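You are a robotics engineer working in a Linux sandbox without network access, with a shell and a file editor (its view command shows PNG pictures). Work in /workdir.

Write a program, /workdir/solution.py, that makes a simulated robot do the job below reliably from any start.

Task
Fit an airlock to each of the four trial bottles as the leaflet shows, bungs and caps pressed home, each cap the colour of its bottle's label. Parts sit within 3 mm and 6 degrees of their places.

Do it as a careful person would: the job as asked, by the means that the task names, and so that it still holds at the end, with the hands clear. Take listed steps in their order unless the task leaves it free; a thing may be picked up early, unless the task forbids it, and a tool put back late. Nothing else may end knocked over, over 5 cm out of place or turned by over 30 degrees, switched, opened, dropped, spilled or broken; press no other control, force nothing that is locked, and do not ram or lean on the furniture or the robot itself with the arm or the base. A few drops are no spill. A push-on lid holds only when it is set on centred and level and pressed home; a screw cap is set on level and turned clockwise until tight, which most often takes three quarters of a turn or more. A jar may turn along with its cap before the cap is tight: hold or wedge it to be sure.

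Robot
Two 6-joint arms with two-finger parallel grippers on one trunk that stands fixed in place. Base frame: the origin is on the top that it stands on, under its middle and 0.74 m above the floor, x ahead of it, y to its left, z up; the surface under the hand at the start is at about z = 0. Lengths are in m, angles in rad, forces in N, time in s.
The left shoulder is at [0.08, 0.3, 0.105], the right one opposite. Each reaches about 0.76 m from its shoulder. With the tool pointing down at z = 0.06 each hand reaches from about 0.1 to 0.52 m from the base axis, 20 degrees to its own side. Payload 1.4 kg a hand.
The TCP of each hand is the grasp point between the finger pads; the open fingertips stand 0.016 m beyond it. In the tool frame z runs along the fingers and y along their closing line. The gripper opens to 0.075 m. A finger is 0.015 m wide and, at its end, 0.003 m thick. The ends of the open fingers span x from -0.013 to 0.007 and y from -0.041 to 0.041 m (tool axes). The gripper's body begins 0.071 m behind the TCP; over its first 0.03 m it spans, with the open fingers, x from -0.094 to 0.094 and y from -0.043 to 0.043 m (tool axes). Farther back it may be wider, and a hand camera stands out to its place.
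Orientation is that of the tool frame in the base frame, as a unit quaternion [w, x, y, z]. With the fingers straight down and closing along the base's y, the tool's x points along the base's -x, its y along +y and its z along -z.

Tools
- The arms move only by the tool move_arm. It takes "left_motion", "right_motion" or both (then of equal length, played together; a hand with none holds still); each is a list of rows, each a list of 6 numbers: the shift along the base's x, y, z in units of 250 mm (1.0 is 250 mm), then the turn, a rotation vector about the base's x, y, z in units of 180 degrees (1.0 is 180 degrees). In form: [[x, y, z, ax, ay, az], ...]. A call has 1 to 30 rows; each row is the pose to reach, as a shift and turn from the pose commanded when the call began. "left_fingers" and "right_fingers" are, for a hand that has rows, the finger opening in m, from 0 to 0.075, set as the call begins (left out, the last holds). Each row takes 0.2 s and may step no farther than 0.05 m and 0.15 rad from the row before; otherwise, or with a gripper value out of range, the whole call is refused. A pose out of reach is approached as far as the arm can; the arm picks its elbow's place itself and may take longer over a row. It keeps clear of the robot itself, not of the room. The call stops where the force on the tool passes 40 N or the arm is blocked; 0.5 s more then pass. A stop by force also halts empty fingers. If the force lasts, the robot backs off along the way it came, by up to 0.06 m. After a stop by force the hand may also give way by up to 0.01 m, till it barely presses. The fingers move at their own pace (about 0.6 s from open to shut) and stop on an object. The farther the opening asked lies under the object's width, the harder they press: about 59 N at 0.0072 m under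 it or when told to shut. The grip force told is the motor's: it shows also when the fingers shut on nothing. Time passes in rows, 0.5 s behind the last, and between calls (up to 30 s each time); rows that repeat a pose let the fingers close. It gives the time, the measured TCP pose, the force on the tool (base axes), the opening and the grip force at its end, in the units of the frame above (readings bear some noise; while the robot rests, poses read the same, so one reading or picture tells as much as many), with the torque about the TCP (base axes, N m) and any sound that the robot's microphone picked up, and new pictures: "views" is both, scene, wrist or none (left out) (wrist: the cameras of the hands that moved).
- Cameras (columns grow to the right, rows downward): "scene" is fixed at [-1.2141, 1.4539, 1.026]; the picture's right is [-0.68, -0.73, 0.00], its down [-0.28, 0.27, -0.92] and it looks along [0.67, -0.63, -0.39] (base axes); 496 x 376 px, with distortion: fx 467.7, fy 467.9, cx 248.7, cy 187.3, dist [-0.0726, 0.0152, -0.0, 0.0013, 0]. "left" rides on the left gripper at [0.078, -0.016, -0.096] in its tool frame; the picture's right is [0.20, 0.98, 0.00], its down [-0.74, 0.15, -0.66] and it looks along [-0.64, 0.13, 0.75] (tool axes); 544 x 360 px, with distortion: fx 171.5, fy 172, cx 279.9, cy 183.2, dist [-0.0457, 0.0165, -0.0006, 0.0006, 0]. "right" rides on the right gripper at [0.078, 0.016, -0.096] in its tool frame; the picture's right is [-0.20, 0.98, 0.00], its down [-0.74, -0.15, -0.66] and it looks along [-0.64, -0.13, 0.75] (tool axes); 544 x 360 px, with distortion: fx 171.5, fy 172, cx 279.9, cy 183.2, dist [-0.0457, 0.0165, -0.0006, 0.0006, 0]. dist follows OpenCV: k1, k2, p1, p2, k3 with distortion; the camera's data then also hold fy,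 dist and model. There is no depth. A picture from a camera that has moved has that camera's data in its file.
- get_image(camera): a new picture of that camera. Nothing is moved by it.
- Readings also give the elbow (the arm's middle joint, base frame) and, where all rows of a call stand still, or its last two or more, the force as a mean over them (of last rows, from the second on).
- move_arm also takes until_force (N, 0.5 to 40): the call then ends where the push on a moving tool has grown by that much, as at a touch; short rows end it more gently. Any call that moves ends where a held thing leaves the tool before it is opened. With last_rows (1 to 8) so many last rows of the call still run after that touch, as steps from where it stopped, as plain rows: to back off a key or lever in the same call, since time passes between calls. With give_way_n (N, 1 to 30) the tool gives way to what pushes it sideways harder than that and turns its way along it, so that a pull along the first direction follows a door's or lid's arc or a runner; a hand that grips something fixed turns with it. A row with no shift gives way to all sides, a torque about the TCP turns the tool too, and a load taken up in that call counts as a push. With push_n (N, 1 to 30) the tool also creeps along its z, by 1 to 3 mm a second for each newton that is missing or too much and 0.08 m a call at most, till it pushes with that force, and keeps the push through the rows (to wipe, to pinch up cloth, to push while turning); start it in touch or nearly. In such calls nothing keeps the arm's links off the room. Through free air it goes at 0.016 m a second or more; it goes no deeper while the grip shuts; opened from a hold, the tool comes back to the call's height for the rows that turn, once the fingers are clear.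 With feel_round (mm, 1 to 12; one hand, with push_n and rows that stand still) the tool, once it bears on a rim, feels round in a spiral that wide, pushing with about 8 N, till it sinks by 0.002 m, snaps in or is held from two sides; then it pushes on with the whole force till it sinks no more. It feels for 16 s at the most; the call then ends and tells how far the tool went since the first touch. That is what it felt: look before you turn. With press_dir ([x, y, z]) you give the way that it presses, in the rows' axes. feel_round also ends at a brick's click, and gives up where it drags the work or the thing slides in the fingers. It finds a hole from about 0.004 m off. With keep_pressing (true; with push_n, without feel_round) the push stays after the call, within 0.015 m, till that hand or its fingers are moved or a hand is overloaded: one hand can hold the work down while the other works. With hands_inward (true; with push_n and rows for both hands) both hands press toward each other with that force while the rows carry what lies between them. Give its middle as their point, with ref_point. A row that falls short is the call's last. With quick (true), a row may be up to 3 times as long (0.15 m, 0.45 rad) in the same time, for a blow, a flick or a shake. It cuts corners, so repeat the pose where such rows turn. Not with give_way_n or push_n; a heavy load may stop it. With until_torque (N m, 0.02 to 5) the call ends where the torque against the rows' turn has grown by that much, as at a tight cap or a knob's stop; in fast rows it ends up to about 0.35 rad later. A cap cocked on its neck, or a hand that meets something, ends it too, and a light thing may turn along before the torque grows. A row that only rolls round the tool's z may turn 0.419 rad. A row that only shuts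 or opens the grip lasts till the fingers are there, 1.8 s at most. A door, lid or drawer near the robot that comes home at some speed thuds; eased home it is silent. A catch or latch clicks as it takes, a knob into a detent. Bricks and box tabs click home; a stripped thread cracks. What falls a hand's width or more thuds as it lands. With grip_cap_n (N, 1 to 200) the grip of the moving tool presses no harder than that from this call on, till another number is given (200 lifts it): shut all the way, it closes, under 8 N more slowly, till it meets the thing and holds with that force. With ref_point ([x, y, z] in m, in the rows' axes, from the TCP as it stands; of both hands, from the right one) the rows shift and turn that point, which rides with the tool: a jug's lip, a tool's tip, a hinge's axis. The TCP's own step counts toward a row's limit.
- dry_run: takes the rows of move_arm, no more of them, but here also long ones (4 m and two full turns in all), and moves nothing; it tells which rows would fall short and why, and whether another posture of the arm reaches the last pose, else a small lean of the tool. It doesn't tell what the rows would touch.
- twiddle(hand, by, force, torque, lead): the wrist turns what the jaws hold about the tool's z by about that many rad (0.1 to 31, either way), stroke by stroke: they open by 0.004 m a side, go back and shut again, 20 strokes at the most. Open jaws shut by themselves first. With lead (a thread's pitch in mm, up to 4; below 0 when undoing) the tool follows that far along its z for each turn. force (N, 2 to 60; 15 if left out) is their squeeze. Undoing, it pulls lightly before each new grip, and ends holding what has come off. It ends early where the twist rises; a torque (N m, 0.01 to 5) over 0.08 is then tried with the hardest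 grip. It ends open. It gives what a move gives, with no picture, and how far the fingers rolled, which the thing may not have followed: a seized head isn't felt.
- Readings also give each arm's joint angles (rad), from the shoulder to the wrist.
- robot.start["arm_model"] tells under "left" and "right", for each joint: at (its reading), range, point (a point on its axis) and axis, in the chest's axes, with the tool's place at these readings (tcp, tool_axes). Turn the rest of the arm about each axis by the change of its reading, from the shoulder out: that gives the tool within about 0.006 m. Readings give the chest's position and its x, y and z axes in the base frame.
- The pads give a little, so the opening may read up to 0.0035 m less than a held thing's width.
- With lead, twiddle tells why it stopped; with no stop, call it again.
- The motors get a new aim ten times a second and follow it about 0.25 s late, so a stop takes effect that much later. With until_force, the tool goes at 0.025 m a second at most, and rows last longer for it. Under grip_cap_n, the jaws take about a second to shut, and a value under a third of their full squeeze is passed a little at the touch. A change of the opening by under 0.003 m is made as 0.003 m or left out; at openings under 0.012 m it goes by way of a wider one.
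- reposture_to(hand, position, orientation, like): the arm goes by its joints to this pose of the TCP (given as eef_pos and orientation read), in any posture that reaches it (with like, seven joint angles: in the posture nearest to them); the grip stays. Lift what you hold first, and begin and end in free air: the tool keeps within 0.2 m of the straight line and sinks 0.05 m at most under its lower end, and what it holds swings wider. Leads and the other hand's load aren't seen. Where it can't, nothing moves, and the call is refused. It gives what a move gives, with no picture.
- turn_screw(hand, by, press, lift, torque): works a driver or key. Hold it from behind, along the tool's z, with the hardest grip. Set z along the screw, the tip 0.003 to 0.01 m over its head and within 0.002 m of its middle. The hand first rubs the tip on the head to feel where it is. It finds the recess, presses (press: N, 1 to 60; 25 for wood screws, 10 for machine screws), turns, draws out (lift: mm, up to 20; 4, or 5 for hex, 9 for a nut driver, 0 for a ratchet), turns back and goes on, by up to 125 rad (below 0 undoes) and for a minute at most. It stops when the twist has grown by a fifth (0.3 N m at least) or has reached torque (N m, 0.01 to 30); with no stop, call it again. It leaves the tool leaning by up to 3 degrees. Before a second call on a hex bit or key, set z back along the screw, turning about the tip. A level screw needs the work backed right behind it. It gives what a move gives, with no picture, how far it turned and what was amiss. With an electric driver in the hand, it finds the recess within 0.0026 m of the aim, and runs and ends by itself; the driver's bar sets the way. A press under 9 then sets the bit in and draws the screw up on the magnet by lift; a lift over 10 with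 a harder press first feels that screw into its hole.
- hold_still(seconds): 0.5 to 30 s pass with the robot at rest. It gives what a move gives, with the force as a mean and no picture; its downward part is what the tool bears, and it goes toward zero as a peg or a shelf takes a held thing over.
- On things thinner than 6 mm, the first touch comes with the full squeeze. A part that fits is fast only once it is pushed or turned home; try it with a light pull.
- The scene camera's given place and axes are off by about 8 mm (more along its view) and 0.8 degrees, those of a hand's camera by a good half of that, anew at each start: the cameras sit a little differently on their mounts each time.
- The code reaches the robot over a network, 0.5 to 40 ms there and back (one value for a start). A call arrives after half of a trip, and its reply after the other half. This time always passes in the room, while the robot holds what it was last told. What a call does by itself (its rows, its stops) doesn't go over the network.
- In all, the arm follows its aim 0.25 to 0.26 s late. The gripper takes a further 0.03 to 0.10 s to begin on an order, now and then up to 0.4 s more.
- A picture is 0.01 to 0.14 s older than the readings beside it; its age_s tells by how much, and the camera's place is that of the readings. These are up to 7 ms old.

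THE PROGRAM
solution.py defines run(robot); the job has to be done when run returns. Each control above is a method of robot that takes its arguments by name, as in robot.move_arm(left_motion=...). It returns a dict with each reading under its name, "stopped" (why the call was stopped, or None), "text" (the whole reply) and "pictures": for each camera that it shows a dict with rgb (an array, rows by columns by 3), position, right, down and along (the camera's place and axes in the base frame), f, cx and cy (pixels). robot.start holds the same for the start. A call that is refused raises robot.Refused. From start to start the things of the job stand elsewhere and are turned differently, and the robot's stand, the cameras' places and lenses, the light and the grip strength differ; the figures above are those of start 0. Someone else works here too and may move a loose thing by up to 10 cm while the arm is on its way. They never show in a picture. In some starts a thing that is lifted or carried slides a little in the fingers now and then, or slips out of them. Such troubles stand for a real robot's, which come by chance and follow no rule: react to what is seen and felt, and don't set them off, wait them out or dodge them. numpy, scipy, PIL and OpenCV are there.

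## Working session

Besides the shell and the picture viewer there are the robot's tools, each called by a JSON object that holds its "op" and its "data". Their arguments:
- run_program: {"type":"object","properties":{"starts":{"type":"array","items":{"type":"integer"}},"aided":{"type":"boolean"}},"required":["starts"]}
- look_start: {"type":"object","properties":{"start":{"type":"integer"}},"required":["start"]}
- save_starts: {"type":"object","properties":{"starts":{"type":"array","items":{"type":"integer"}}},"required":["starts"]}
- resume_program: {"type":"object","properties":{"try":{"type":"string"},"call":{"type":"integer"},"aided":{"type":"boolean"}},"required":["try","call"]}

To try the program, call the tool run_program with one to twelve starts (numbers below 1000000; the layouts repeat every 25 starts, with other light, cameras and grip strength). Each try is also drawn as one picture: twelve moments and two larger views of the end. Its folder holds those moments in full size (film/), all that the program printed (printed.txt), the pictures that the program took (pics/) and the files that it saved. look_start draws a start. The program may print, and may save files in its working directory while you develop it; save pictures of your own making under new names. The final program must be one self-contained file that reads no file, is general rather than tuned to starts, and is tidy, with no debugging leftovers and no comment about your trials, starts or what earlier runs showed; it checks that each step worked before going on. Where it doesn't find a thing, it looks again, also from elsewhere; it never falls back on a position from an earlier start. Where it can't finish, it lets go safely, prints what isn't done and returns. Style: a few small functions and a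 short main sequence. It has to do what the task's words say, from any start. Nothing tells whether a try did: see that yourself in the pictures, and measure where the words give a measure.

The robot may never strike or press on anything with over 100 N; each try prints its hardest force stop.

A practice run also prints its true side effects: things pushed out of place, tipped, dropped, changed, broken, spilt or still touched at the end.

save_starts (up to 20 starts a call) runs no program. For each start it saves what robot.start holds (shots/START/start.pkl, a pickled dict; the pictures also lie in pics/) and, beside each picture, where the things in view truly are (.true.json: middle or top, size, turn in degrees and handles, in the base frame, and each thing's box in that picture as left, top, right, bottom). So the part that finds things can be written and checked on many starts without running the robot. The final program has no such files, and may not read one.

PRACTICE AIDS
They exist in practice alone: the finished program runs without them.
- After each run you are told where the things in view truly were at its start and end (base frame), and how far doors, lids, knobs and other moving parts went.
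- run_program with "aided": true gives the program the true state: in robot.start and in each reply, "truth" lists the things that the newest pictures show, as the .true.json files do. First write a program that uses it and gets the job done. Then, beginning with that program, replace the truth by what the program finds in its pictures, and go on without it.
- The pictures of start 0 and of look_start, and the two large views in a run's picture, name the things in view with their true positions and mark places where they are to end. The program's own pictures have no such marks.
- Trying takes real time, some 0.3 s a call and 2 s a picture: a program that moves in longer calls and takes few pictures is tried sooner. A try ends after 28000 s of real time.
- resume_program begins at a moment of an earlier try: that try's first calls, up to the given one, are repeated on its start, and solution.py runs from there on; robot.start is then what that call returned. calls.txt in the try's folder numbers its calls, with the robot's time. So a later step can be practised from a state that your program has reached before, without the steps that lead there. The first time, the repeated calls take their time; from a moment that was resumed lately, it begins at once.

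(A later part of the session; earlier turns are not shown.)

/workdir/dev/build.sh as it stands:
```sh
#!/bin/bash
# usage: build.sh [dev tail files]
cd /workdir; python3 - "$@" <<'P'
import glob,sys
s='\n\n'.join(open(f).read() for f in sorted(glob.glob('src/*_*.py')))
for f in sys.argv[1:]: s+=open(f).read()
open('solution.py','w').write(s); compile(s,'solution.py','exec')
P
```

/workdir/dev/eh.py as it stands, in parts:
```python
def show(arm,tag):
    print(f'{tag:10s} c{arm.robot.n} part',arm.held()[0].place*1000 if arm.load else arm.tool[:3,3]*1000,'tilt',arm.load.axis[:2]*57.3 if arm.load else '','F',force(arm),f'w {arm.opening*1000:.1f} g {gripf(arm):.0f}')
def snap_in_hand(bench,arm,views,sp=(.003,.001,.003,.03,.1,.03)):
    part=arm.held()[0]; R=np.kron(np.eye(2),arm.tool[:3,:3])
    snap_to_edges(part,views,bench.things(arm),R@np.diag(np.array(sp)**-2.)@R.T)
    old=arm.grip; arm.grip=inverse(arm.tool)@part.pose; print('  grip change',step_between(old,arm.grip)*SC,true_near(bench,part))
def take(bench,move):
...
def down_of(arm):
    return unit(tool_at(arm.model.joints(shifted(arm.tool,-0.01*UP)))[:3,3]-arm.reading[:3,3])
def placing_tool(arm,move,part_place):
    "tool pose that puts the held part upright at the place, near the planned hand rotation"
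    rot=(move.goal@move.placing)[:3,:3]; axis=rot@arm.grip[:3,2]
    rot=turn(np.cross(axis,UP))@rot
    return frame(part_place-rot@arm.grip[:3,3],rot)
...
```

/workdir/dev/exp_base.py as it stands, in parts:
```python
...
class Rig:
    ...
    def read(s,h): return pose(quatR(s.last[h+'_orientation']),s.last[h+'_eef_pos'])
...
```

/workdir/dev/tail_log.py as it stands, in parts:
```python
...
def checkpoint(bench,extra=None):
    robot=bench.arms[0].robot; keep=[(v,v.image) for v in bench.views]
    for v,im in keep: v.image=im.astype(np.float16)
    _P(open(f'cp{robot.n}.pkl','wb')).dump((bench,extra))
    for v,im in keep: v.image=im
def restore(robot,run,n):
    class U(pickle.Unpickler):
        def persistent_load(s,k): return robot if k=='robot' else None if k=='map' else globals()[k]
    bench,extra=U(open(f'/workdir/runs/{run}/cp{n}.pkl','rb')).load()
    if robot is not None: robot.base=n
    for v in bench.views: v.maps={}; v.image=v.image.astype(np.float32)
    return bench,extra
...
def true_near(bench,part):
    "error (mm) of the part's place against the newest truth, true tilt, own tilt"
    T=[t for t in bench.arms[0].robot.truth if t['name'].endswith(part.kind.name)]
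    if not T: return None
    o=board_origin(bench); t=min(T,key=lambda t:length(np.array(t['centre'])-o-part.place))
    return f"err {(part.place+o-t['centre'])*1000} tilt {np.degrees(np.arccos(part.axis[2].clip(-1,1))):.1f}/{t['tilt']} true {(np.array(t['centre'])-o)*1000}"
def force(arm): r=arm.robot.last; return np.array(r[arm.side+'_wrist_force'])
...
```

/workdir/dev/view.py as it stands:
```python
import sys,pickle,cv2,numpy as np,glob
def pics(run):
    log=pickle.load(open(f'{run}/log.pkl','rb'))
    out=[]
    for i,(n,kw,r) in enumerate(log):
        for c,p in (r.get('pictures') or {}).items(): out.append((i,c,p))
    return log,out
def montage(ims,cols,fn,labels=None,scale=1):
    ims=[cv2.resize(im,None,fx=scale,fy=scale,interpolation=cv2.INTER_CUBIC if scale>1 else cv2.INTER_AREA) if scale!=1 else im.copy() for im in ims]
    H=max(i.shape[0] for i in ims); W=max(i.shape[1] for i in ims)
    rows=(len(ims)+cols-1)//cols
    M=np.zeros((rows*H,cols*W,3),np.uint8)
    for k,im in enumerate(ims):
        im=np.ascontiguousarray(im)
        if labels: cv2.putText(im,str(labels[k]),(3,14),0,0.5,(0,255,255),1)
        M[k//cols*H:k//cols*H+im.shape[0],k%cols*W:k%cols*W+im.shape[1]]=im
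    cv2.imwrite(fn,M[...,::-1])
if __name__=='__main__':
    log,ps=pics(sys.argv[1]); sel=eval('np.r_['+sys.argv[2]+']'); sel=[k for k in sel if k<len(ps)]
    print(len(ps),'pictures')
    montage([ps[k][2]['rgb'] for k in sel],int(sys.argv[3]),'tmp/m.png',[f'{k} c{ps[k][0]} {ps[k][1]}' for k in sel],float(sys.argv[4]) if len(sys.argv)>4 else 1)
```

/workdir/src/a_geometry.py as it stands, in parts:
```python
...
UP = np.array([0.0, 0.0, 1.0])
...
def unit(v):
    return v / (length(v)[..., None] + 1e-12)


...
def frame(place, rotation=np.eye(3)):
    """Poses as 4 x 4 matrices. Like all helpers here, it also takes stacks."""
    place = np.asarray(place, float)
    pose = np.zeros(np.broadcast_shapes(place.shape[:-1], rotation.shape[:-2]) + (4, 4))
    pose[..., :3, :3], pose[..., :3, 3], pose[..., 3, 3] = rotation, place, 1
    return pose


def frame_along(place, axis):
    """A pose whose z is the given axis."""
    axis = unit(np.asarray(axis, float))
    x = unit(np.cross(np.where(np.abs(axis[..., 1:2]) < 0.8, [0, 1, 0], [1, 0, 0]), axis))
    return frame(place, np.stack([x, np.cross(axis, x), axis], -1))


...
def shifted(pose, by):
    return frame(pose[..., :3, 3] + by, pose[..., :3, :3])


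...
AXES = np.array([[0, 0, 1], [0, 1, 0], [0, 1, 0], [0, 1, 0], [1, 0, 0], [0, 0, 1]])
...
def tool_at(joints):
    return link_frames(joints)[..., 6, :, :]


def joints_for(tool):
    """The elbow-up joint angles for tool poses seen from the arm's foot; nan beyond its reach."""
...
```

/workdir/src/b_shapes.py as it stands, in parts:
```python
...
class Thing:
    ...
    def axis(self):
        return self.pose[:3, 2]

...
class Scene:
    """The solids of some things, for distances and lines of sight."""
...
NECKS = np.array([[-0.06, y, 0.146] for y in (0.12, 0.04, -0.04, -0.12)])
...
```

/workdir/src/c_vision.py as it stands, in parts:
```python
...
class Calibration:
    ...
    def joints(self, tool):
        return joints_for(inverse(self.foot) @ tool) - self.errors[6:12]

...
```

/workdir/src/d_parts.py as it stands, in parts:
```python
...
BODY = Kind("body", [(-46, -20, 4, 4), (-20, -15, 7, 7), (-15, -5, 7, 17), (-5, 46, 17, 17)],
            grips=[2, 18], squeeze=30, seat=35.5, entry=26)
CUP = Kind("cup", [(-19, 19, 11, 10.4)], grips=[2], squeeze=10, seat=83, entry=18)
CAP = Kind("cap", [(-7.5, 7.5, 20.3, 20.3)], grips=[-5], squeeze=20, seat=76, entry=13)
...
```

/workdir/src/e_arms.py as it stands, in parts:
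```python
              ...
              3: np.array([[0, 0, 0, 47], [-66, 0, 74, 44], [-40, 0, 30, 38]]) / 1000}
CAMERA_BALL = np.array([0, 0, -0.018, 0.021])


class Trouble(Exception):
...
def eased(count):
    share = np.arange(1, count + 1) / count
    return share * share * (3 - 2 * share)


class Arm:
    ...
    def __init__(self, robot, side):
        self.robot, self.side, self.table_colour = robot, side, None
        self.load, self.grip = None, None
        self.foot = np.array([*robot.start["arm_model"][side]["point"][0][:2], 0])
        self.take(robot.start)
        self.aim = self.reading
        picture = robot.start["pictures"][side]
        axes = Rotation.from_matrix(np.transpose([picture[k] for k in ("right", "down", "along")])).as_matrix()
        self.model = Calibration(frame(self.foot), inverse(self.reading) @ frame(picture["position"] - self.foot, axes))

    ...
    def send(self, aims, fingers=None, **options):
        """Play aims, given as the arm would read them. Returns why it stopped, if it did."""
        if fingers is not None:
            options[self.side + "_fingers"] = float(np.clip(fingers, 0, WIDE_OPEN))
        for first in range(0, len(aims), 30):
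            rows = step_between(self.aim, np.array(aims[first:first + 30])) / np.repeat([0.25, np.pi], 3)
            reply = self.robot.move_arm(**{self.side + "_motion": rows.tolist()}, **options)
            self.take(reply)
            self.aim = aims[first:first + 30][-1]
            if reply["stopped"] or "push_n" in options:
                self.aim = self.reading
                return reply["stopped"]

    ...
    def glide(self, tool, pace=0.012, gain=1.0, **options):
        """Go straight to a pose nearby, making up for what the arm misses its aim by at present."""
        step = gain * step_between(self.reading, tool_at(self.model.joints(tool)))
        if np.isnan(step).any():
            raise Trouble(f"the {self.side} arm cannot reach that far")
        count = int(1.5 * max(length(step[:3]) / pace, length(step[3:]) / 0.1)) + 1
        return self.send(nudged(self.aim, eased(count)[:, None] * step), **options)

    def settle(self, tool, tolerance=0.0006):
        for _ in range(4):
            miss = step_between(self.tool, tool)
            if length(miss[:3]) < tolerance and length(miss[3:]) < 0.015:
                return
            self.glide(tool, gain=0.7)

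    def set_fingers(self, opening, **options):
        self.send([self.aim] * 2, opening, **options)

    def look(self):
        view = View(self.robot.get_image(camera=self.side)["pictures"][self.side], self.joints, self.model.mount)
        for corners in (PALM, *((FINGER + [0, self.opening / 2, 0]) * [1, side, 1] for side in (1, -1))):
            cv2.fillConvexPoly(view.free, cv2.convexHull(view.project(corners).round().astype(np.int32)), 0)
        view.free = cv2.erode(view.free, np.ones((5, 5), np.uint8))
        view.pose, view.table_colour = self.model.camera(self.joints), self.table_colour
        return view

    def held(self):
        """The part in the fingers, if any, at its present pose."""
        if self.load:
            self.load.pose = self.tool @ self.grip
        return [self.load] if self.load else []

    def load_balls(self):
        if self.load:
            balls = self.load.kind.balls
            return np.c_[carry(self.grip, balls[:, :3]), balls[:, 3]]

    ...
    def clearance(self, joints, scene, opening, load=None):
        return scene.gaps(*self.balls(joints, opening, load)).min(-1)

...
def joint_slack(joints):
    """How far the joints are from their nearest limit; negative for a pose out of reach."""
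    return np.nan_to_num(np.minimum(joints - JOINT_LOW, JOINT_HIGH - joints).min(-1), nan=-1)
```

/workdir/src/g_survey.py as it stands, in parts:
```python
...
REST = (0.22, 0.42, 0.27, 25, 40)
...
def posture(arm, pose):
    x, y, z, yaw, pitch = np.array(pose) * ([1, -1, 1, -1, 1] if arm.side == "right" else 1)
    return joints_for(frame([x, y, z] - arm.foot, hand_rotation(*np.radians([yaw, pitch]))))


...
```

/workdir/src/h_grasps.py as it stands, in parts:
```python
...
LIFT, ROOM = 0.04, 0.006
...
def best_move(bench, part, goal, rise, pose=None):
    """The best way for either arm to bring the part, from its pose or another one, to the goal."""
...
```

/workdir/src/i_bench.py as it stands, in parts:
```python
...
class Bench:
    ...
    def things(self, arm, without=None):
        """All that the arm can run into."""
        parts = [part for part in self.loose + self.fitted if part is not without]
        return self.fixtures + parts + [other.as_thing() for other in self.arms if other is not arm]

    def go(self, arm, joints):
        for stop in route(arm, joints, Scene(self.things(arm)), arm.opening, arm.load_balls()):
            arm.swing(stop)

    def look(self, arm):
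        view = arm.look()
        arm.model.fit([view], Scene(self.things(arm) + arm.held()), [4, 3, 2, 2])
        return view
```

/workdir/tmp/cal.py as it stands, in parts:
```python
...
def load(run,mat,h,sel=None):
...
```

{"op": "resume_program", "data": {"try": "runs/010_start100", "call": 78, "aided": true}}

```text
start 100: the program ran to its end; ended at 179 s after 31 calls; force stops 0; side effects: none; picture: runs/011_start100/film.png
truly, at the start (base frame, m): airlock body middle [0.222, 0.349, 0.026], turned 114.0 degrees; inner cup middle [0.2, -0.14, 0.028], turned -4.0 degrees; airlock body middle [0.388, 0.338, 0.026], turned 116.0 degrees; inner cup middle [0.216, -0.195, 0.028], turned 38.0 degrees; airlock body middle [0.491, 0.381, 0.026], turned -9.0 degrees; inner cup middle [0.372, -0.251, 0.028], turned -95.0 degrees; airlock body middle [0.525, 0.288, 0.046], turned -82.0 degrees; inner cup middle [0.273, -0.201, 0.028], turned 163.0 degrees; bored bung middle [0.17, 0.3, 0.016], turned -94.0 degrees; red airlock cap middle [0.484, -0.393, 0.013], turned -30.0 degrees; bored bung middle [0.261, 0.232, 0.025], turned 80.0 degrees; yellow airlock cap middle [0.277, -0.386, 0.015], turned 110.0 degrees; bored bung middle [0.325, 0.375, 0.025], turned 72.0 degrees; green airlock cap middle [0.278, -0.292, 0.017], turned -125.0 degrees; bored bung middle [0.349, 0.279, 0.025], turned 17.0 degrees; blue airlock cap middle [0.369, -0.335, 0.017], turned -32.0 degrees
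truly, at the end (base frame, m): airlock body middle [0.221, 0.351, 0.026], turned 114.0 degrees; inner cup middle [0.2, -0.14, 0.028], turned -4.0 degrees; airlock body middle [0.387, 0.34, 0.026], turned 116.0 degrees; inner cup middle [0.216, -0.195, 0.028], turned 38.0 degrees; airlock body middle [0.487, 0.382, 0.025], turned -9.0 degrees; inner cup middle [0.372, -0.251, 0.028], turned -95.0 degrees; airlock body middle [0.525, 0.288, 0.046], turned -82.0 degrees; inner cup middle [0.273, -0.201, 0.028], turned 163.0 degrees; bored bung middle [0.17, 0.3, 0.016], turned -94.0 degrees; red airlock cap middle [0.484, -0.393, 0.013], turned -30.0 degrees; bored bung middle [0.295, -0.12, 0.146], turned 80.0 degrees; yellow airlock cap middle [0.277, -0.387, 0.014], turned 110.0 degrees; bored bung middle [0.325, 0.375, 0.025], turned 72.0 degrees; green airlock cap middle [0.278, -0.292, 0.017], turned -124.0 degrees; bored bung middle [0.349, 0.279, 0.025], turned 17.0 degrees; blue airlock cap middle [0.369, -0.335, 0.017], turned -32.0 degrees
  6.5 10.4 -6.9  0.1] tau [ 0.2  6.   4.   0.7 -0.7  0. ] F [-1.2  1.1 12.9] moved [ 0.1  1.8 -4.3  1.1  0.   0. ]
err [-1.3  0.8 -2.2] tilt 0.8/1 true [ -59. -120.  146.]
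f20 dq [ 0.3 10.   8.9 13.2 -8.6 -0.9] tau [ 0.4  8.2  5.1  0.7 -1.  -0. ] F [-2.7  3.  17. ] moved [-0.5  3.2 -6.3  1.9 -0.4 -0.4]
err [-0.8  2.4 -4.3] tilt 1.6/0 true [ -60. -120.  146.]
f25 dq [  0.3  12.5  10.4  16.8 -11.1  -0.8] tau [ 0.3 10.4  7.1  1.5 -1.2 -0.1] F [-1.2  0.9 22.3] moved [-1.1  4.3 -9.8  2.5 -0.1 -0.5]
err [-1.4  3.6 -7.9] tilt 2.1/0 true [ -60. -120.  146.]
j0 dq [ 2.7  3.9  3.3  5.5 -3.6 -0.9] tau [ 1.8  3.1  1.9  0.4 -0.6 -0.1] F [-4.2 -0.6  5.6] moved [ 1.5  1.9 -3.8  0.7 -0.2 -0.2]
j0 dq [-2.1  4.3  2.9  5.8 -3.1 -0.7] tau [-1.6  4.2  3.1  0.9 -0.  -0.1] F [2.7 2.  8.8] moved [-2.7 -0.2 -3.4  0.8 -0.5 -0.7]
j1 dq [ 0.4  5.6  4.   4.9 -2.8 -1.1] tau [ 0.1  4.4  2.6  0.3 -0.3 -0. ] F [-1.8  2.3  8.7] moved [ 0.   1.  -3.8  1.1 -0.5 -0.5]
j1 dq [ 0.2  1.8  3.8  5.  -3.1 -1.1] tau [ 0.4  2.2  1.6  0.5 -0.3 -0.1] F [-0.4 -0.7  4.8] moved [ 0.5  1.4 -3.1  0.9 -0.5 -0.4]
j2 dq [ 0.2  4.5  4.2  6.5 -3.2 -0.7] tau [-0.   4.   2.9  0.6 -0.4  0. ] F [ 0.4 -0.4  9.4] moved [ 0.1  1.2 -3.9  0.6 -0.5 -0.3]
j2 dq [ 0.2  3.5  2.4  4.6 -3.1 -1.1] tau [ 0.4  2.9  1.8  0.3 -0.3 -0.1] F [-1.5  0.8  5.6] moved [ 0.5  1.1 -3.1  1.  -0.4 -0.4]
j3 dq [ 0.2  3.4  4.4 13.4 -2.9 -1.5] tau [ 0.   3.1  3.3  1.6 -0.2 -0.1] F [ 2.7 -4.7  7.8] moved [-0.5  3.3 -4.3  1.6 -0.2 -0.5]
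j3 dq [ 0.3  4.2  3.  -3.7 -2.9  0.4] tau [-0.1  3.9  2.3  0.  -0.3  0.1] F [-0.7  2.1  8.7] moved [ 0.2  0.1 -3.1  0.7 -0.3  0.2]
j4 dq [ 0.2  3.8  3.5  5.2  5.7 -0.7] tau [-0.4  3.   2.1  0.5  0.3 -0. ] F [0.1 0.6 6.4] moved [-1.7  0.4 -3.1  0.6  0.2 -0.6]
j4 dq [  0.5   4.3   2.9   6.  -11.2   0.5] tau [ 0.7  3.6  2.4  0.4 -0.9  0.1] F [-1.4 -0.1  7.9] moved [ 1.3  1.7 -3.8  1.3 -0.9  0.6]
j5 dq [ 0.1  3.5  4.2  4.5 -3.5  3.2] tau [ 0.2  2.5  1.7  0.1 -0.4  0.3] F [-0.7 -0.5  6.4] moved [ 0.7  1.4 -3.4  0.8 -0.8 -1.2]
j5 dq [ 0.3  3.8  3.7  5.2 -2.6 -5.7] tau [ 0.6  3.4  1.7  0.2 -0.2 -0.5] F [-2.8  3.1  5.5] moved [ 0.3  1.3 -3.4  1.1 -0.2  0.3]
zero dq [ 0.4 -0.3  0.3 -0.6  1.3 -0.2] tau [-0.1  0.2  0.4  0.3  0.1 -0. ] F [ 0.6 -0.9  0.7] moved [-0.1  0.5 -1.7  0.7 -0.4  0. ]
KP [[67.82, 0.02], [78.54, 0.33], [61.02, 0.03], [7.74, 0.04], [8.83, -0.07], [9.1, 0.03]]
opened     c107 part [ -60.5 -121.4  146.7] tilt [-0.2 -0.1] F [ 1.  -0.6  0. ] w 44.8 g 0
err [-0.4 -2.2 32.1] tilt 0.5/0 true [ -60. -120.  146.]
```

```bash
cd /workdir
python3 - <<'E'
import pickle
for run in('010','011'):
    log=pickle.load(open(f'runs/{run}_start100/log.pkl','rb'))
    keys=set()
    for i,(n,kw,r) in enumerate(log):
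        for k in r:
            if k not in keys and i>0: print(run,i,k, str(r[k])[:80] if k not in('text','pictures','truth') else '')
            keys.add(k)
        for l in r.get('text','').split('\n'):
            if any(w in l for w in('sound','click','thud','heard')): print(run,i,l)
E
python3 dev/view.py runs/010_start100 1,2,3,4,5,9 3 1
```

```text
010 1 left joints allow a turn about the tool's z of [0.349, -4.014]
010 2 left_mean force [-0.02, 0.0, -0.09]
010 2 right_mean force [0.12, -0.19, -0.36]
010 34 heard snap
010 34 heard: snap
011 6 left_mean force [-1.32, 1.25, 3.33]
011 6 right_mean force [-0.2, -0.18, 0.14]
011 7 taken 
011 12 heard snap
011 12 heard: snap
10 pictures
```

View /workdir/tmp/m.png

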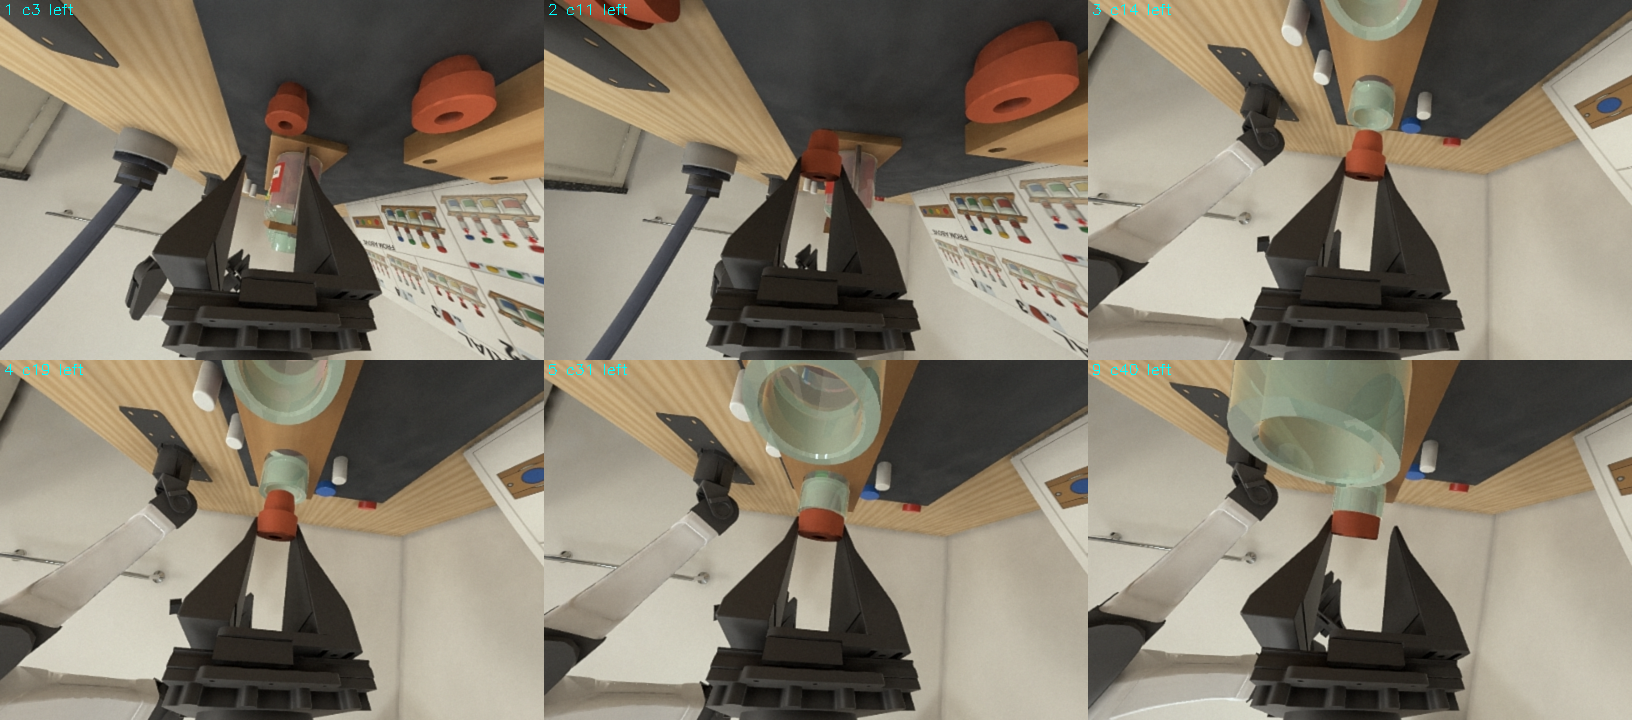

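```bash
cd /workdir
python3 - <<'E'
s=open('/workdir/src/e_arms.py').read()
s=s.replace('''CAMERA_BALL = np.array([0, 0, -0.018, 0.021])
''','''CAMERA_BALL = np.array([0, 0, -0.018, 0.021])
STIFFNESS = np.array([70, 70, 70, 9, 9, 9])     # of the joints, in N m per rad
''')
s=s.replace('''        self.load, self.grip = None, None
''','''        self.load, self.grip, self.heard = None, None, ""
''')
s=s.replace('''            self.take(reply)
            self.aim = aims[first:first + 30][-1]
            if reply["stopped"] or "push_n" in options:
''','''            self.take(reply)
            self.aim, self.heard = aims[first:first + 30][-1], self.heard + str(reply.get("heard", ""))
            if reply["stopped"]:
''')
s=s.replace('''    def set_fingers(self''','''    def press(self, joints, point, force):
        """Bend the soft joints from these angles so that the point presses straight down."""
        links = self.model.links(joints)[:6]
        axes = (links[:, :3, :3] @ AXES[..., None])[..., 0]
        torques = -force * np.cross(axes, point - links[:, :3, 3])[:, 2]
        start, end = joints_for(self.aim), joints + torques / STIFFNESS
        count = int(np.abs(end - start).max() / 0.03) + 2
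        return self.send(tool_at(start + np.append(eased(count), 1)[:, None] * (end - start)))

    def set_fingers(self''')
open('/workdir/src/e_arms.py','w').write(s)
E
cat >> dev/eh.py <<'E'
def approach(bench,move):
    arm,kind=move.arm,move.part.kind; top=move.goal[:3,3]+kind.entry*UP
    bench.go(arm,arm.model.joints(placing_tool(arm,move,top+.015*UP))); show(arm,'above')
    snap_in_hand(bench,arm,[bench.look(arm)])
    arm.settle(placing_tool(arm,move,top+.004*UP)); show(arm,'settled')
    snap_in_hand(bench,arm,[bench.look(arm)])
    arm.settle(placing_tool(arm,move,top+.004*UP)); show(arm,'settled')
    checkpoint(bench,move); print('cp',arm.robot.n)
def lower(bench,move,step=.004):
    arm,kind=move.arm,move.part.kind
    for k in range(int((kind.entry+.008)/step)+1):
        arm.send([shifted(arm.aim,step*down_of(arm))]*2); show(arm,'down')
        if force(arm)[2]>5: break
def push(bench,move,forces=(8,13,18,23,28)):
    arm=move.arm; q=arm.joints; pt=arm.held()[0].place; arm.heard=''
    for f in forces:
        arm.press(q,pt,f); show(arm,f'push {f} {arm.heard}')
        if arm.heard: break
    arm.press(q,pt,0); show(arm,'relaxed')
def release(bench,move):
    arm=move.arm; part=arm.load
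    arm.set_fingers(2*part.kind.radius+ROOM*1.5); arm.load=None
    arm.glide(shifted(arm.tool,.03*UP)); bench.look(arm); part.pose=move.goal; print('released',true_near(bench,part)); bench.fitted.append(part)
def choose(bench,kind,goal,colour=None):
    moves=[best_move(bench,p,goal,kind.entry+.02) for p in bench.loose if p.kind is kind and colour in(None,p.colour)]
    print([m and (m.arm.side,round(m.merit,2),round(m.part.axis[2],1)) for m in moves])
    move=max([m for m in moves if m],key=lambda m:m.merit)
    print('pitch',np.degrees(np.arccos(-move.grasp[2,2])).round(),move.grasp[:3,3]*1000); return move
E
cat > dev/e8.py <<'E'
def body(robot):
    bench,move=restore(robot,'010_start100',78)
    for a in bench.arms: a.heard=''
    lower(bench,move,.008); push(bench,move); release(bench,move)
    move=choose(bench,BODY,frame(NECKS[3]+BODY.seat*UP)); take(bench,move); approach(bench,move)
    lower(bench,move); bench.look(move.arm); print(true_near(bench,move.part))
    push(bench,move); release(bench,move); checkpoint(bench); print('cp',robot.n)
E
dev/build.sh dev/tail_log.py dev/eh.py dev/e8.py
```

```text
(no output)
```

{"op": "resume_program", "data": {"try": "runs/010_start100", "call": 78, "aided": true}}

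```text
start 100: the program ran to its end; ended at 182 s after 50 calls; force stops 0; side effects: none; picture: runs/012_start100/film.png
truly, at the start (base frame, m): airlock body middle [0.222, 0.349, 0.026], turned 114.0 degrees; inner cup middle [0.2, -0.14, 0.028], turned -4.0 degrees; airlock body middle [0.388, 0.338, 0.026], turned 116.0 degrees; inner cup middle [0.216, -0.195, 0.028], turned 38.0 degrees; airlock body middle [0.491, 0.381, 0.026], turned -9.0 degrees; inner cup middle [0.372, -0.251, 0.028], turned -95.0 degrees; airlock body middle [0.525, 0.288, 0.046], turned -82.0 degrees; inner cup middle [0.273, -0.201, 0.028], turned 163.0 degrees; bored bung middle [0.17, 0.3, 0.016], turned -94.0 degrees; red airlock cap middle [0.484, -0.393, 0.013], turned -30.0 degrees; bored bung middle [0.261, 0.232, 0.025], turned 80.0 degrees; yellow airlock cap middle [0.277, -0.386, 0.015], turned 110.0 degrees; bored bung middle [0.325, 0.375, 0.025], turned 72.0 degrees; green airlock cap middle [0.278, -0.292, 0.017], turned -125.0 degrees; bored bung middle [0.349, 0.279, 0.025], turned 17.0 degrees; blue airlock cap middle [0.369, -0.335, 0.017], turned -32.0 degrees
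truly, at the end (base frame, m): airlock body middle [0.221, 0.351, 0.026], turned 114.0 degrees; inner cup middle [0.2, -0.14, 0.028], turned -4.0 degrees; airlock body middle [0.387, 0.34, 0.026], turned 116.0 degrees; inner cup middle [0.216, -0.195, 0.028], turned 38.0 degrees; airlock body middle [0.487, 0.382, 0.025], turned -9.0 degrees; inner cup middle [0.372, -0.251, 0.028], turned -95.0 degrees; airlock body middle [0.295, -0.12, 0.181], turned -92.0 degrees; inner cup middle [0.273, -0.201, 0.028], turned 163.0 degrees; bored bung middle [0.17, 0.3, 0.016], turned -94.0 degrees; red airlock cap middle [0.484, -0.393, 0.013], turned -30.0 degrees; bored bung middle [0.295, -0.12, 0.146], turned 80.0 degrees; yellow airlock cap middle [0.277, -0.387, 0.014], turned 110.0 degrees; bored bung middle [0.325, 0.375, 0.025], turned 72.0 degrees; green airlock cap middle [0.278, -0.292, 0.017], turned -124.0 degrees; bored bung middle [0.349, 0.279, 0.025], turned 17.0 degrees; blue airlock cap middle [0.369, -0.335, 0.017], turned -32.0 degrees
p.float64(0.3))]
pitch 40.0 [-0.9  2.5 16.5]
  before err [2.6 0.1 0.1] tilt 2.5/0 true [170. 288.  46.]
  after  err [2.1 0.2 0.1] tilt 0.0/0 true [170. 288.  46.]
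at part    c95 part [171.  290.6  62.4] tilt  F [-0.6 -0.7 -0.2] w 45.8 g 0
closed     c96 part [172.9 289.4  45.7] tilt [-0.2  0.1] F [-0.5 -1.2  0.1] w 32.6 g 29
lifted     c97 part [170.9 288.8  83.1] tilt [0.2 0.2] F [-1.3 -0.6 -1. ] w 32.6 g 29
  grip change [ 1.1  0.  -1.5  0.3 -3.  -0.2] err [0.3 1.5 0.6] tilt 3.1/2 true [170. 289.  83.]
above      c100 part [ -59.4 -116.5  223.4] tilt [-0.1 -0.1] F [-1.4  1.6 -1.5] w 32.6 g 28
  grip change [-0.   0.5 -0.6  0.1  0.3 -0.1] err [-0.7  1.   0.9] tilt 0.4/4 true [ -58. -117.  223.]
settled    c105 part [ -60.8 -120.5  211.3] tilt [-0.  -0.1] F [ 1.3 -1.8  0.4] w 32.6 g 28
  grip change [ 0.3 -0.  -0.5  0.1  0.1 -0. ] err [-0.8  2.   0.4] tilt 0.2/3 true [ -60. -122.  211.]
settled    c109 part [ -60.3 -120.   211.5] tilt [-0.1  0.3] F [ 0.9 -2.   0.4] w 32.6 g 28
cp 109
down       c110 part [ -60.3 -120.7  207.3] tilt [0.1 0.3] F [ 1.7 -0.5  0.9] w 32.6 g 28
down       c111 part [ -61.  -120.4  205. ] tilt [-0.1  0.3] F [-2.8  3.9 -3.4] w 32.6 g 29
down       c112 part [ -60.4 -120.5  204.6] tilt [-0.4  0.7] F [ 0.8 -0.5  2.1] w 32.6 g 28
down       c113 part [ -60.2 -119.6  199.3] tilt [-0.3  0.4] F [ 0.2 -0.7  1.2] w 32.6 g 28
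down       c114 part [ -60.  -120.2  192.8] tilt [-0.2  0. ] F [ 1.1 -0.9  0.7] w 32.6 g 28
down       c115 part [ -60.4 -120.4  189.5] tilt [-0.2  0. ] F [ 1.3 -1.7  3.8] w 32.6 g 28
down       c116 part [ -60.2 -120.5  188.3] tilt [-0.3  0.4] F [ 3.1 -2.7  4.1] w 32.6 g 28
down       c117 part [ -59.8 -119.9  186.1] tilt [-0.4  0.4] F [ 0.3 -0.8  2.6] w 32.6 g 28
down       c118 part [ -59.8 -119.7  183.5] tilt [-0.6  0.7] F [ 0.8 -1.5  2.2] w 32.6 g 28
err [0.2 1.3 0.5] tilt 1.0/2 true [ -60. -121.  183.]
push 8     c120 part [ -60.9 -119.4  181.2] tilt [-0.6  0.2] F [0.2 0.7 6.9] w 32.6 g 28
push 13    c121 part [ -61.6 -117.7  178.5] tilt [-0.4 -0.5] F [ 0.4 -0.8 14. ] w 32.6 g 28
push 18    c122 part [ -61.8 -115.9  175. ] tilt [-0.2 -0.9] F [ 0.1  0.4 19.4] w 32.6 g 28
push 23    c123 part [ -61.1 -115.3  169.2] tilt [ 0.2 -1.8] F [-0.8  1.2 21.5] w 32.6 g 28
push 28    c124 part [ -62.6 -114.5  167.7] tilt [ 0.5 -2.1] F [ 0.1  0.1 28.6] w 32.3 g 27
relaxed    c125 part [ -60.9 -118.8  182. ] tilt [-0.2  0.6] F [ 1.3 -1.8  2.2] w 32.3 g 26
released err [0.  0.  0.5] tilt 0.0/0 true [ -60. -120.  181.]
cp 128
```

```bash
cd /workdir
cat > dev/e9.py <<'E'
def body(robot):
    bench,_=restore(robot,'012_start100',128)
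    bench.go(bench.arms[0],posture(bench.arms[0],REST))
    for p in bench.loose:
        if p.kind in(CUP,CAP) and p.axis[2]<0: p.pose=frame_along(p.place,-p.axis)
    move=choose(bench,CUP,frame(NECKS[3]+CUP.seat*UP)); take(bench,move); approach(bench,move)
    arm=move.arm
    arm.glide(shifted(arm.tool,-.011*UP)); show(arm,'down'); arm.glide(shifted(arm.tool,-.011*UP)); show(arm,'down'); bench.look(arm); print(true_near(bench,move.part))
    release(bench,move); bench.fitted.pop(); checkpoint(bench); print('cp',robot.n)
    move=choose(bench,CAP,frame(NECKS[3]+CAP.seat*UP),'blue'); take(bench,move); approach(bench,move)
    lower(bench,move); bench.look(move.arm); print(true_near(bench,move.part))
    push(bench,move); release(bench,move); checkpoint(bench); print('cp',robot.n)
E
dev/build.sh dev/tail_log.py dev/eh.py dev/e9.py
```

```text
(no output)
```

{"op": "resume_program", "data": {"try": "runs/012_start100", "call": 128, "aided": true}}

```text
start 100: the program crashed; ended at 182 s after 0 calls; force stops 0; side effects: none; picture: runs/013_start100/film.png
truly, at the start (base frame, m): airlock body middle [0.222, 0.349, 0.026], turned 114.0 degrees; inner cup middle [0.2, -0.14, 0.028], turned -4.0 degrees; airlock body middle [0.388, 0.338, 0.026], turned 116.0 degrees; inner cup middle [0.216, -0.195, 0.028], turned 38.0 degrees; airlock body middle [0.491, 0.381, 0.026], turned -9.0 degrees; inner cup middle [0.372, -0.251, 0.028], turned -95.0 degrees; airlock body middle [0.525, 0.288, 0.046], turned -82.0 degrees; inner cup middle [0.273, -0.201, 0.028], turned 163.0 degrees; bored bung middle [0.17, 0.3, 0.016], turned -94.0 degrees; red airlock cap middle [0.484, -0.393, 0.013], turned -30.0 degrees; bored bung middle [0.261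, 0.232, 0.025], turned 80.0 degrees; yellow airlock cap middle [0.277, -0.386, 0.015], turned 110.0 degrees; bored bung middle [0.325, 0.375, 0.025], turned 72.0 degrees; green airlock cap middle [0.278, -0.292, 0.017], turned -125.0 degrees; bored bung middle [0.349, 0.279, 0.025], turned 17.0 degrees; blue airlock cap middle [0.369, -0.335, 0.017], turned -32.0 degrees
truly, at the end (base frame, m): airlock body middle [0.221, 0.351, 0.026], turned 114.0 degrees; inner cup middle [0.2, -0.14, 0.028], turned -4.0 degrees; airlock body middle [0.387, 0.34, 0.026], turned 116.0 degrees; inner cup middle [0.216, -0.195, 0.028], turned 38.0 degrees; airlock body middle [0.487, 0.382, 0.025], turned -9.0 degrees; inner cup middle [0.372, -0.251, 0.028], turned -95.0 degrees; airlock body middle [0.295, -0.12, 0.181], turned -92.0 degrees; inner cup middle [0.273, -0.201, 0.028], turned 163.0 degrees; bored bung middle [0.17, 0.3, 0.016], turned -94.0 degrees; red airlock cap middle [0.484, -0.393, 0.013], turned -30.0 degrees; bored bung middle [0.295, -0.12, 0.146], turned 80.0 degrees; yellow airlock cap middle [0.277, -0.387, 0.014], turned 110.0 degrees; bored bung middle [0.325, 0.375, 0.025], turned 72.0 degrees; green airlock cap middle [0.278, -0.292, 0.017], turned -124.0 degrees; bored bung middle [0.349, 0.279, 0.025], turned 17.0 degrees; blue airlock cap middle [0.369, -0.335, 0.017], turned -32.0 degrees
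Traceback (most recent call last):
  File "solution.py", line 997, in run
    try: body(robot)
         ~~~~^^^^^^^
  File "solution.py", line 1029, in body
    bench.go(bench.arms[0],posture(bench.arms[0],REST))
    ~~~~~~~~^^^^^^^^^^^^^^^^^^^^^^^^^^^^^^^^^^^^^^^^^^^
  File "solution.py", line 915, in go
    for stop in route(arm, joints, Scene(self.things(arm)), arm.opening, arm.load_balls()):
                ~~~~~^^^^^^^^^^^^^^^^^^^^^^^^^^^^^^^^^^^^^^^^^^^^^^^^^^^^^^^^^^^^^^^^^^^^^
  File "solution.py", line 796, in route
    raise Trouble(f"no free way for the {arm.side} arm")
<run_path>.Trouble: no free way for the left arm
```

```bash
cd /workdir && head -24 runs/013_start100/printed.txt | cut -c1-170; python3 dev/view.py runs/013_start100 1,2,4,5,6,7,8,10,12 3 1
```

```text
Traceback (most recent call last):
  File "solution.py", line 997, in run
    try: body(robot)
         ~~~~^^^^^^^
  File "solution.py", line 1029, in body
    bench.go(bench.arms[0],posture(bench.arms[0],REST))
    ~~~~~~~~^^^^^^^^^^^^^^^^^^^^^^^^^^^^^^^^^^^^^^^^^^^
  File "solution.py", line 915, in go
    for stop in route(arm, joints, Scene(self.things(arm)), arm.opening, arm.load_balls()):
                ~~~~~^^^^^^^^^^^^^^^^^^^^^^^^^^^^^^^^^^^^^^^^^^^^^^^^^^^^^^^^^^^^^^^^^^^^^
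  File "solution.py", line 796, in route
    raise Trouble(f"no free way for the {arm.side} arm")
<run_path>.Trouble: no free way for the left arm
1 picturesTraceback (most recent call last):
  File "/workdir/dev/view.py", line 21, in <module>
    montage([ps[k][2]['rgb'] for k in sel],int(sys.argv[3]),'tmp/m.png',[f'{k} c{ps[k][0]} {ps[k][1]}' for k in sel],float(sys.argv[4]) if len(sys.argv)>4 else 1)
    ~~~~~~~^^^^^^^^^^^^^^^^^^^^^^^^^^^^^^^^^^^^^^^^^^^^^^^^^^^^^^^^^^^^^^^^^^^^^^^^^^^^^^^^^^^^^^^^^^^^^^^^^^^^^^^^^^^^^^^^^^^^^^^^^^^^^^^^^^^^^^^^^^^^^^^^^^^^^^^
  File "/workdir/dev/view.py", line 10, in montage
    H=max(i.shape[0] for i in ims); W=max(i.shape[1] for i in ims)
ValueError: max() iterable argument is empty
```

View /workdir/tmp/m.png

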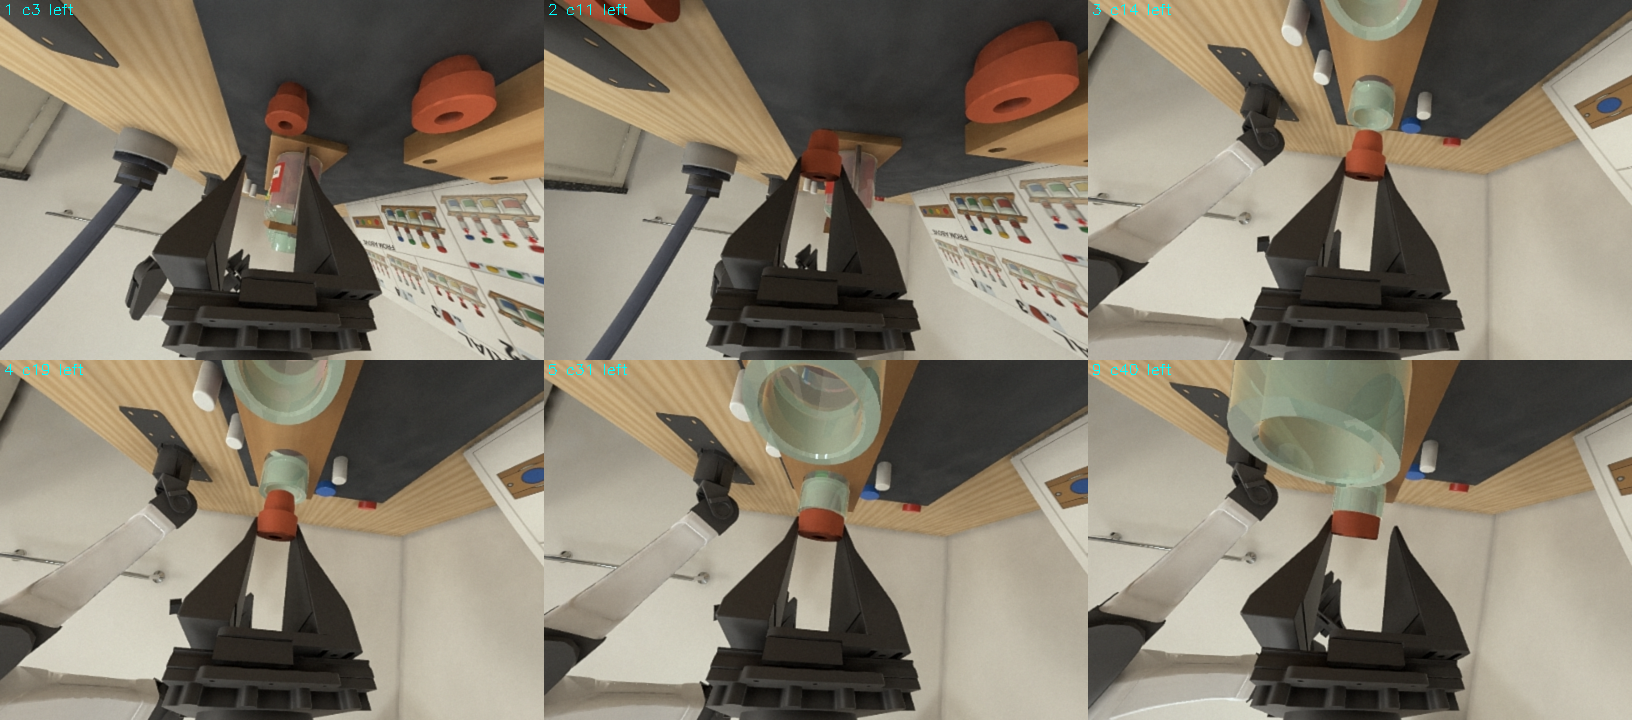

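```bash
cd /workdir && python3 - <<'E'
s=open('/workdir/src/i_bench.py').read()
s=s.replace('''    def look(self, arm):''','''    def back_off(self, arm):
        """Draw the hand out straight, on the line that gets it clear of all things soonest."""
        tool, share = arm.tool, np.linspace(0, 1, 5)[:, None]
        ways = np.vstack([share * UP - (1 - share) * tool[:3, 2], tool[:3, 0], tool[:3, 0] + UP])
        lines = shifted(tool, unit(ways)[:, None] * np.arange(0.005, 0.08, 0.005)[:, None])
        joints = arm.model.joints(lines)
        room = arm.clearance(np.nan_to_num(joints), Scene(self.things(arm)), arm.opening, arm.load_balls())
        room = np.where(joint_slack(joints) > 0.02, room.clip(None, 0.014), -0.01)
        best = np.argmax(room.sum(1) + 10 * room[:, :8].min(1))
        arm.glide(lines[best, room[best].argmax()])

    def look(self, arm):''')
open('/workdir/src/i_bench.py','w').write(s)
s=open('/workdir/dev/eh.py').read()
s=s.replace("arm.glide(shifted(arm.tool,.03*UP)); bench.look(arm); part.pose=move.goal; print('released',true_near(bench,part)); bench.fitted.append(part)","part.pose=move.goal; bench.fitted.append(part); bench.back_off(arm); bench.look(arm); print('released',true_near(bench,part))")
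open('/workdir/dev/eh.py','w').write(s)
E
sed -i 's/    bench.go(bench.arms\[0\]/    bench.back_off(bench.arms[0]); bench.go(bench.arms[0]/' dev/e9.py; dev/build.sh dev/tail_log.py dev/eh.py dev/e9.py
```

```text
(no output)
```

{"op": "resume_program", "data": {"try": "runs/012_start100", "call": 128, "aided": true}}

```text
start 100: the program ran to its end; ended at 264 s after 64 calls; force stops 0; side effects: none; picture: runs/014_start100/film.png
truly, at the start (base frame, m): airlock body middle [0.222, 0.349, 0.026], turned 114.0 degrees; inner cup middle [0.2, -0.14, 0.028], turned -4.0 degrees; airlock body middle [0.388, 0.338, 0.026], turned 116.0 degrees; inner cup middle [0.216, -0.195, 0.028], turned 38.0 degrees; airlock body middle [0.491, 0.381, 0.026], turned -9.0 degrees; inner cup middle [0.372, -0.251, 0.028], turned -95.0 degrees; airlock body middle [0.525, 0.288, 0.046], turned -82.0 degrees; inner cup middle [0.273, -0.201, 0.028], turned 163.0 degrees; bored bung middle [0.17, 0.3, 0.016], turned -94.0 degrees; red airlock cap middle [0.484, -0.393, 0.013], turned -30.0 degrees; bored bung middle [0.261, 0.232, 0.025], turned 80.0 degrees; yellow airlock cap middle [0.277, -0.386, 0.015], turned 110.0 degrees; bored bung middle [0.325, 0.375, 0.025], turned 72.0 degrees; green airlock cap middle [0.278, -0.292, 0.017], turned -125.0 degrees; bored bung middle [0.349, 0.279, 0.025], turned 17.0 degrees; blue airlock cap middle [0.369, -0.335, 0.017], turned -32.0 degrees
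truly, at the end (base frame, m): airlock body middle [0.221, 0.351, 0.026], turned 114.0 degrees; inner cup middle [0.2, -0.14, 0.028], turned -4.0 degrees; airlock body middle [0.387, 0.34, 0.026], turned 116.0 degrees; inner cup middle [0.216, -0.195, 0.028], turned 38.0 degrees; airlock body middle [0.487, 0.382, 0.025], turned -9.0 degrees; inner cup middle [0.293, -0.12, 0.197], turned -67.0 degrees; airlock body middle [0.295, -0.12, 0.181], turned -96.0 degrees; inner cup middle [0.273, -0.201, 0.028], turned 163.0 degrees; bored bung middle [0.17, 0.3, 0.016], turned -94.0 degrees; red airlock cap middle [0.484, -0.393, 0.013], turned -30.0 degrees; bored bung middle [0.295, -0.12, 0.146], turned 80.0 degrees; yellow airlock cap middle [0.277, -0.387, 0.014], turned 110.0 degrees; bored bung middle [0.325, 0.375, 0.025], turned 72.0 degrees; green airlock cap middle [0.278, -0.292, 0.017], turned -125.0 degrees; bored bung middle [0.349, 0.279, 0.025], turned 17.0 degrees; blue airlock cap middle [0.299, -0.121, 0.229], turned 40.0 degrees
0 part [ -60.5 -119.7  250.9] tilt [-0.2 -0. ] F [-0.7 -1.3 -2.9] w 20.8 g 11
  grip change [-1.1 -0.1 -0.2 -0.  -0.3  0. ] err [-0.8  1.3  1.9] tilt 0.5/0 true [ -59. -121.  250.]
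settled    c153 part [ -59.9 -120.4  251.5] tilt [-0.   0.1] F [-0.8 -0.8 -1.3] w 20.8 g 12
cp 153
down       c154 part [ -59.7 -119.9  240.3] tilt [0.3 0.4] F [1.  0.6 1.3] w 20.8 g 11
down       c155 part [ -60.4 -120.   229.5] tilt [0.3 0.4] F [0.5 1.  0.3] w 20.8 g 11
err [-0.4  0.   2.5] tilt 0.5/1 true [ -60. -120.  227.]
released err [ 0.  0. 32.] tilt 0.0/0 true [ -60. -120.  197.]
cp 159
[('right', np.float64(1.0), np.float64(0.9))]
pitch 40.0 [-1.3  2.3  9.5]
  before err [-0.2 -1.9  6.9] tilt 23.1/0 true [  14. -335.   17.]
  after  err [-0.  -0.3  6.3] tilt 21.0/0 true [  14. -335.   17.]
at part    c165 part [  15.6 -335.3   33.4] tilt  F [ 1.  -0.3  1. ] w 52.8 g 0
closed     c166 part [  12.9 -335.4   22. ] tilt [ 15.6 -13.5] F [-0.1  0.4  0.3] w 40.6 g 17
lifted     c167 part [  11.5 -335.9   58.9] tilt [ 16.1 -13.5] F [-2.5  0.5 -0.9] w 40.6 g 17
  grip change [-0.2  0.1 -0.2 -0.1 -1.8  0. ] err [1.7 0.  6. ] tilt 20.1/0 true [  10. -336.   53.]
above      c170 part [ -60.4 -118.3  252.5] tilt [-0.1 -0.6] F [1.2 0.8 1.6] w 40.6 g 17
  grip change [ 0.4  0.3  0.   0.1 -2.7 -0.1] err [-2.6  1.8  5.4] tilt 2.8/20 true [ -58. -120.  247.]
settled    c175 part [ -57.6 -119.8  241.8] tilt [-1.2  0.1] F [-1.3 -2.6  0.9] w 40.6 g 16
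  grip change [ 0.2 -0.3  0.  -0.1 -0.5  0.1] err [-2.8  1.8  4.7] tilt 1.7/10 true [ -55. -122.  237.]
settled    c180 part [ -57.6 -119.6  239.9] tilt [-0.7 -0.1] F [1.  0.1 4.3] w 40.6 g 16
cp 180
down       c181 part [ -60.7 -119.5  232.4] tilt [0.8 0.3] F [-0.3 -1.3  3.4] w 40.6 g 16
down       c182 part [ -60.5 -119.6  232.1] tilt [ 0.1 -0.3] F [ 1.4 -0.4  6.8] w 40.6 g 17
err [-3.5  1.4  3.1] tilt 0.3/22 true [ -57. -121.  229.]
push 8     c184 part [ -60.9 -120.   231.5] tilt [ 0.2 -0.1] F [ 0.9 -0.7  7.6] w 40.6 g 16
push 13    c185 part [ -61.8 -120.5  230.8] tilt [ 0.5 -0. ] F [ 0.5 -0.8 14.3] w 40.6 g 15
push 18    c186 part [ -62.1 -120.3  228.1] tilt [1.1 0.5] F [ 1.2  0.2 16.7] w 40.6 g 17
push 23    c187 part [ -63.9 -119.8  220.7] tilt [2.4 0.9] F [ 1.5  0.8 19.8] w 41.0 g 19
push 28    c188 part [ -64.1 -121.   216.4] tilt [2.9 1.6] F [ 0.4  1.4 25.2] w 41.3 g 20
relaxed    c189 part [ -60.2 -118.9  231.2] tilt [ 0.4 -0.1] F [ 0.  -0.3 -2. ] w 41.3 g 20
released err [-4.  1. -7.] tilt 0.0/25 true [ -56. -121.  229.]
cp 192
```

```bash
cd /workdir
head -16 runs/014_start100/printed.txt | cut -c1-150; cat > tmp/crop.py <<'E'
import sys; sys.path.insert(0,'dev')
from view import *
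log,ps=pics(sys.argv[1]); sel=eval('np.r_['+sys.argv[2]+']'); x0,y0,x1,y1=eval(sys.argv[3])
montage([ps[k][2]['rgb'][y0:y1,x0:x1] for k in sel],int(sys.argv[4]),'tmp/m.png',[f'{k} c{ps[k][0]}' for k in sel],float(sys.argv[5]))
E
python3 tmp/crop.py runs/014_start100 1,2,4,5,6,7,8,10 180,50,380,260 4 2
```

```text
[('right', np.float64(1.0), np.float64(1.0)), ('right', np.float64(1.0), np.float64(1.0)), ('right', np.float64(1.0), np.float64(1.0)), ('right', np.f
pitch 40.0 [-2.5  0.9 16.5]
  before err [-0.4  1.   0.8] tilt 5.1/0 true [  17. -251.   28.]
  after  err [0.5 1.  0.3] tilt 0.0/0 true [  17. -251.   28.]
at part    c139 part [  14.7 -248.7   44.1] tilt  F [0.2 1.  0.7] w 33.9 g 0
closed     c140 part [  16.3 -250.2   28.1] tilt [0.2 0.6] F [-0.5 -0.5  0.4] w 20.8 g 11
lifted     c141 part [  16.4 -250.6   65.3] tilt [0.5 0.6] F [-0.5 -0.2 -0.8] w 20.8 g 12
  grip change [-0.7 -0.5 -0.5 -0.1 -1.   0.1] err [0.3 0.8 1.1] tilt 1.0/0 true [  16. -252.   65.]
above      c145 part [ -59.1 -120.5  263.9] tilt [-0.5 -0.1] F [-0.1 -0.4 -0.8] w 20.8 g 12
  grip change [ 0.1  0.1 -0.2  0.   0.1  0. ] err [-1.3  1.3  0.3] tilt 0.4/0 true [ -58. -122.  264.]
settled    c150 part [ -60.5 -119.7  250.9] tilt [-0.2 -0. ] F [-0.7 -1.3 -2.9] w 20.8 g 11
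  grip change [-1.1 -0.1 -0.2 -0.  -0.3  0. ] err [-0.8  1.3  1.9] tilt 0.5/0 true [ -59. -121.  250.]
settled    c153 part [ -59.9 -120.4  251.5] tilt [-0.   0.1] F [-0.8 -0.8 -1.3] w 20.8 g 12
cp 153
down       c154 part [ -59.7 -119.9  240.3] tilt [0.3 0.4] F [1.  0.6 1.3] w 20.8 g 11
down       c155 part [ -60.4 -120.   229.5] tilt [0.3 0.4] F [0.5 1.  0.3] w 20.8 g 11
```

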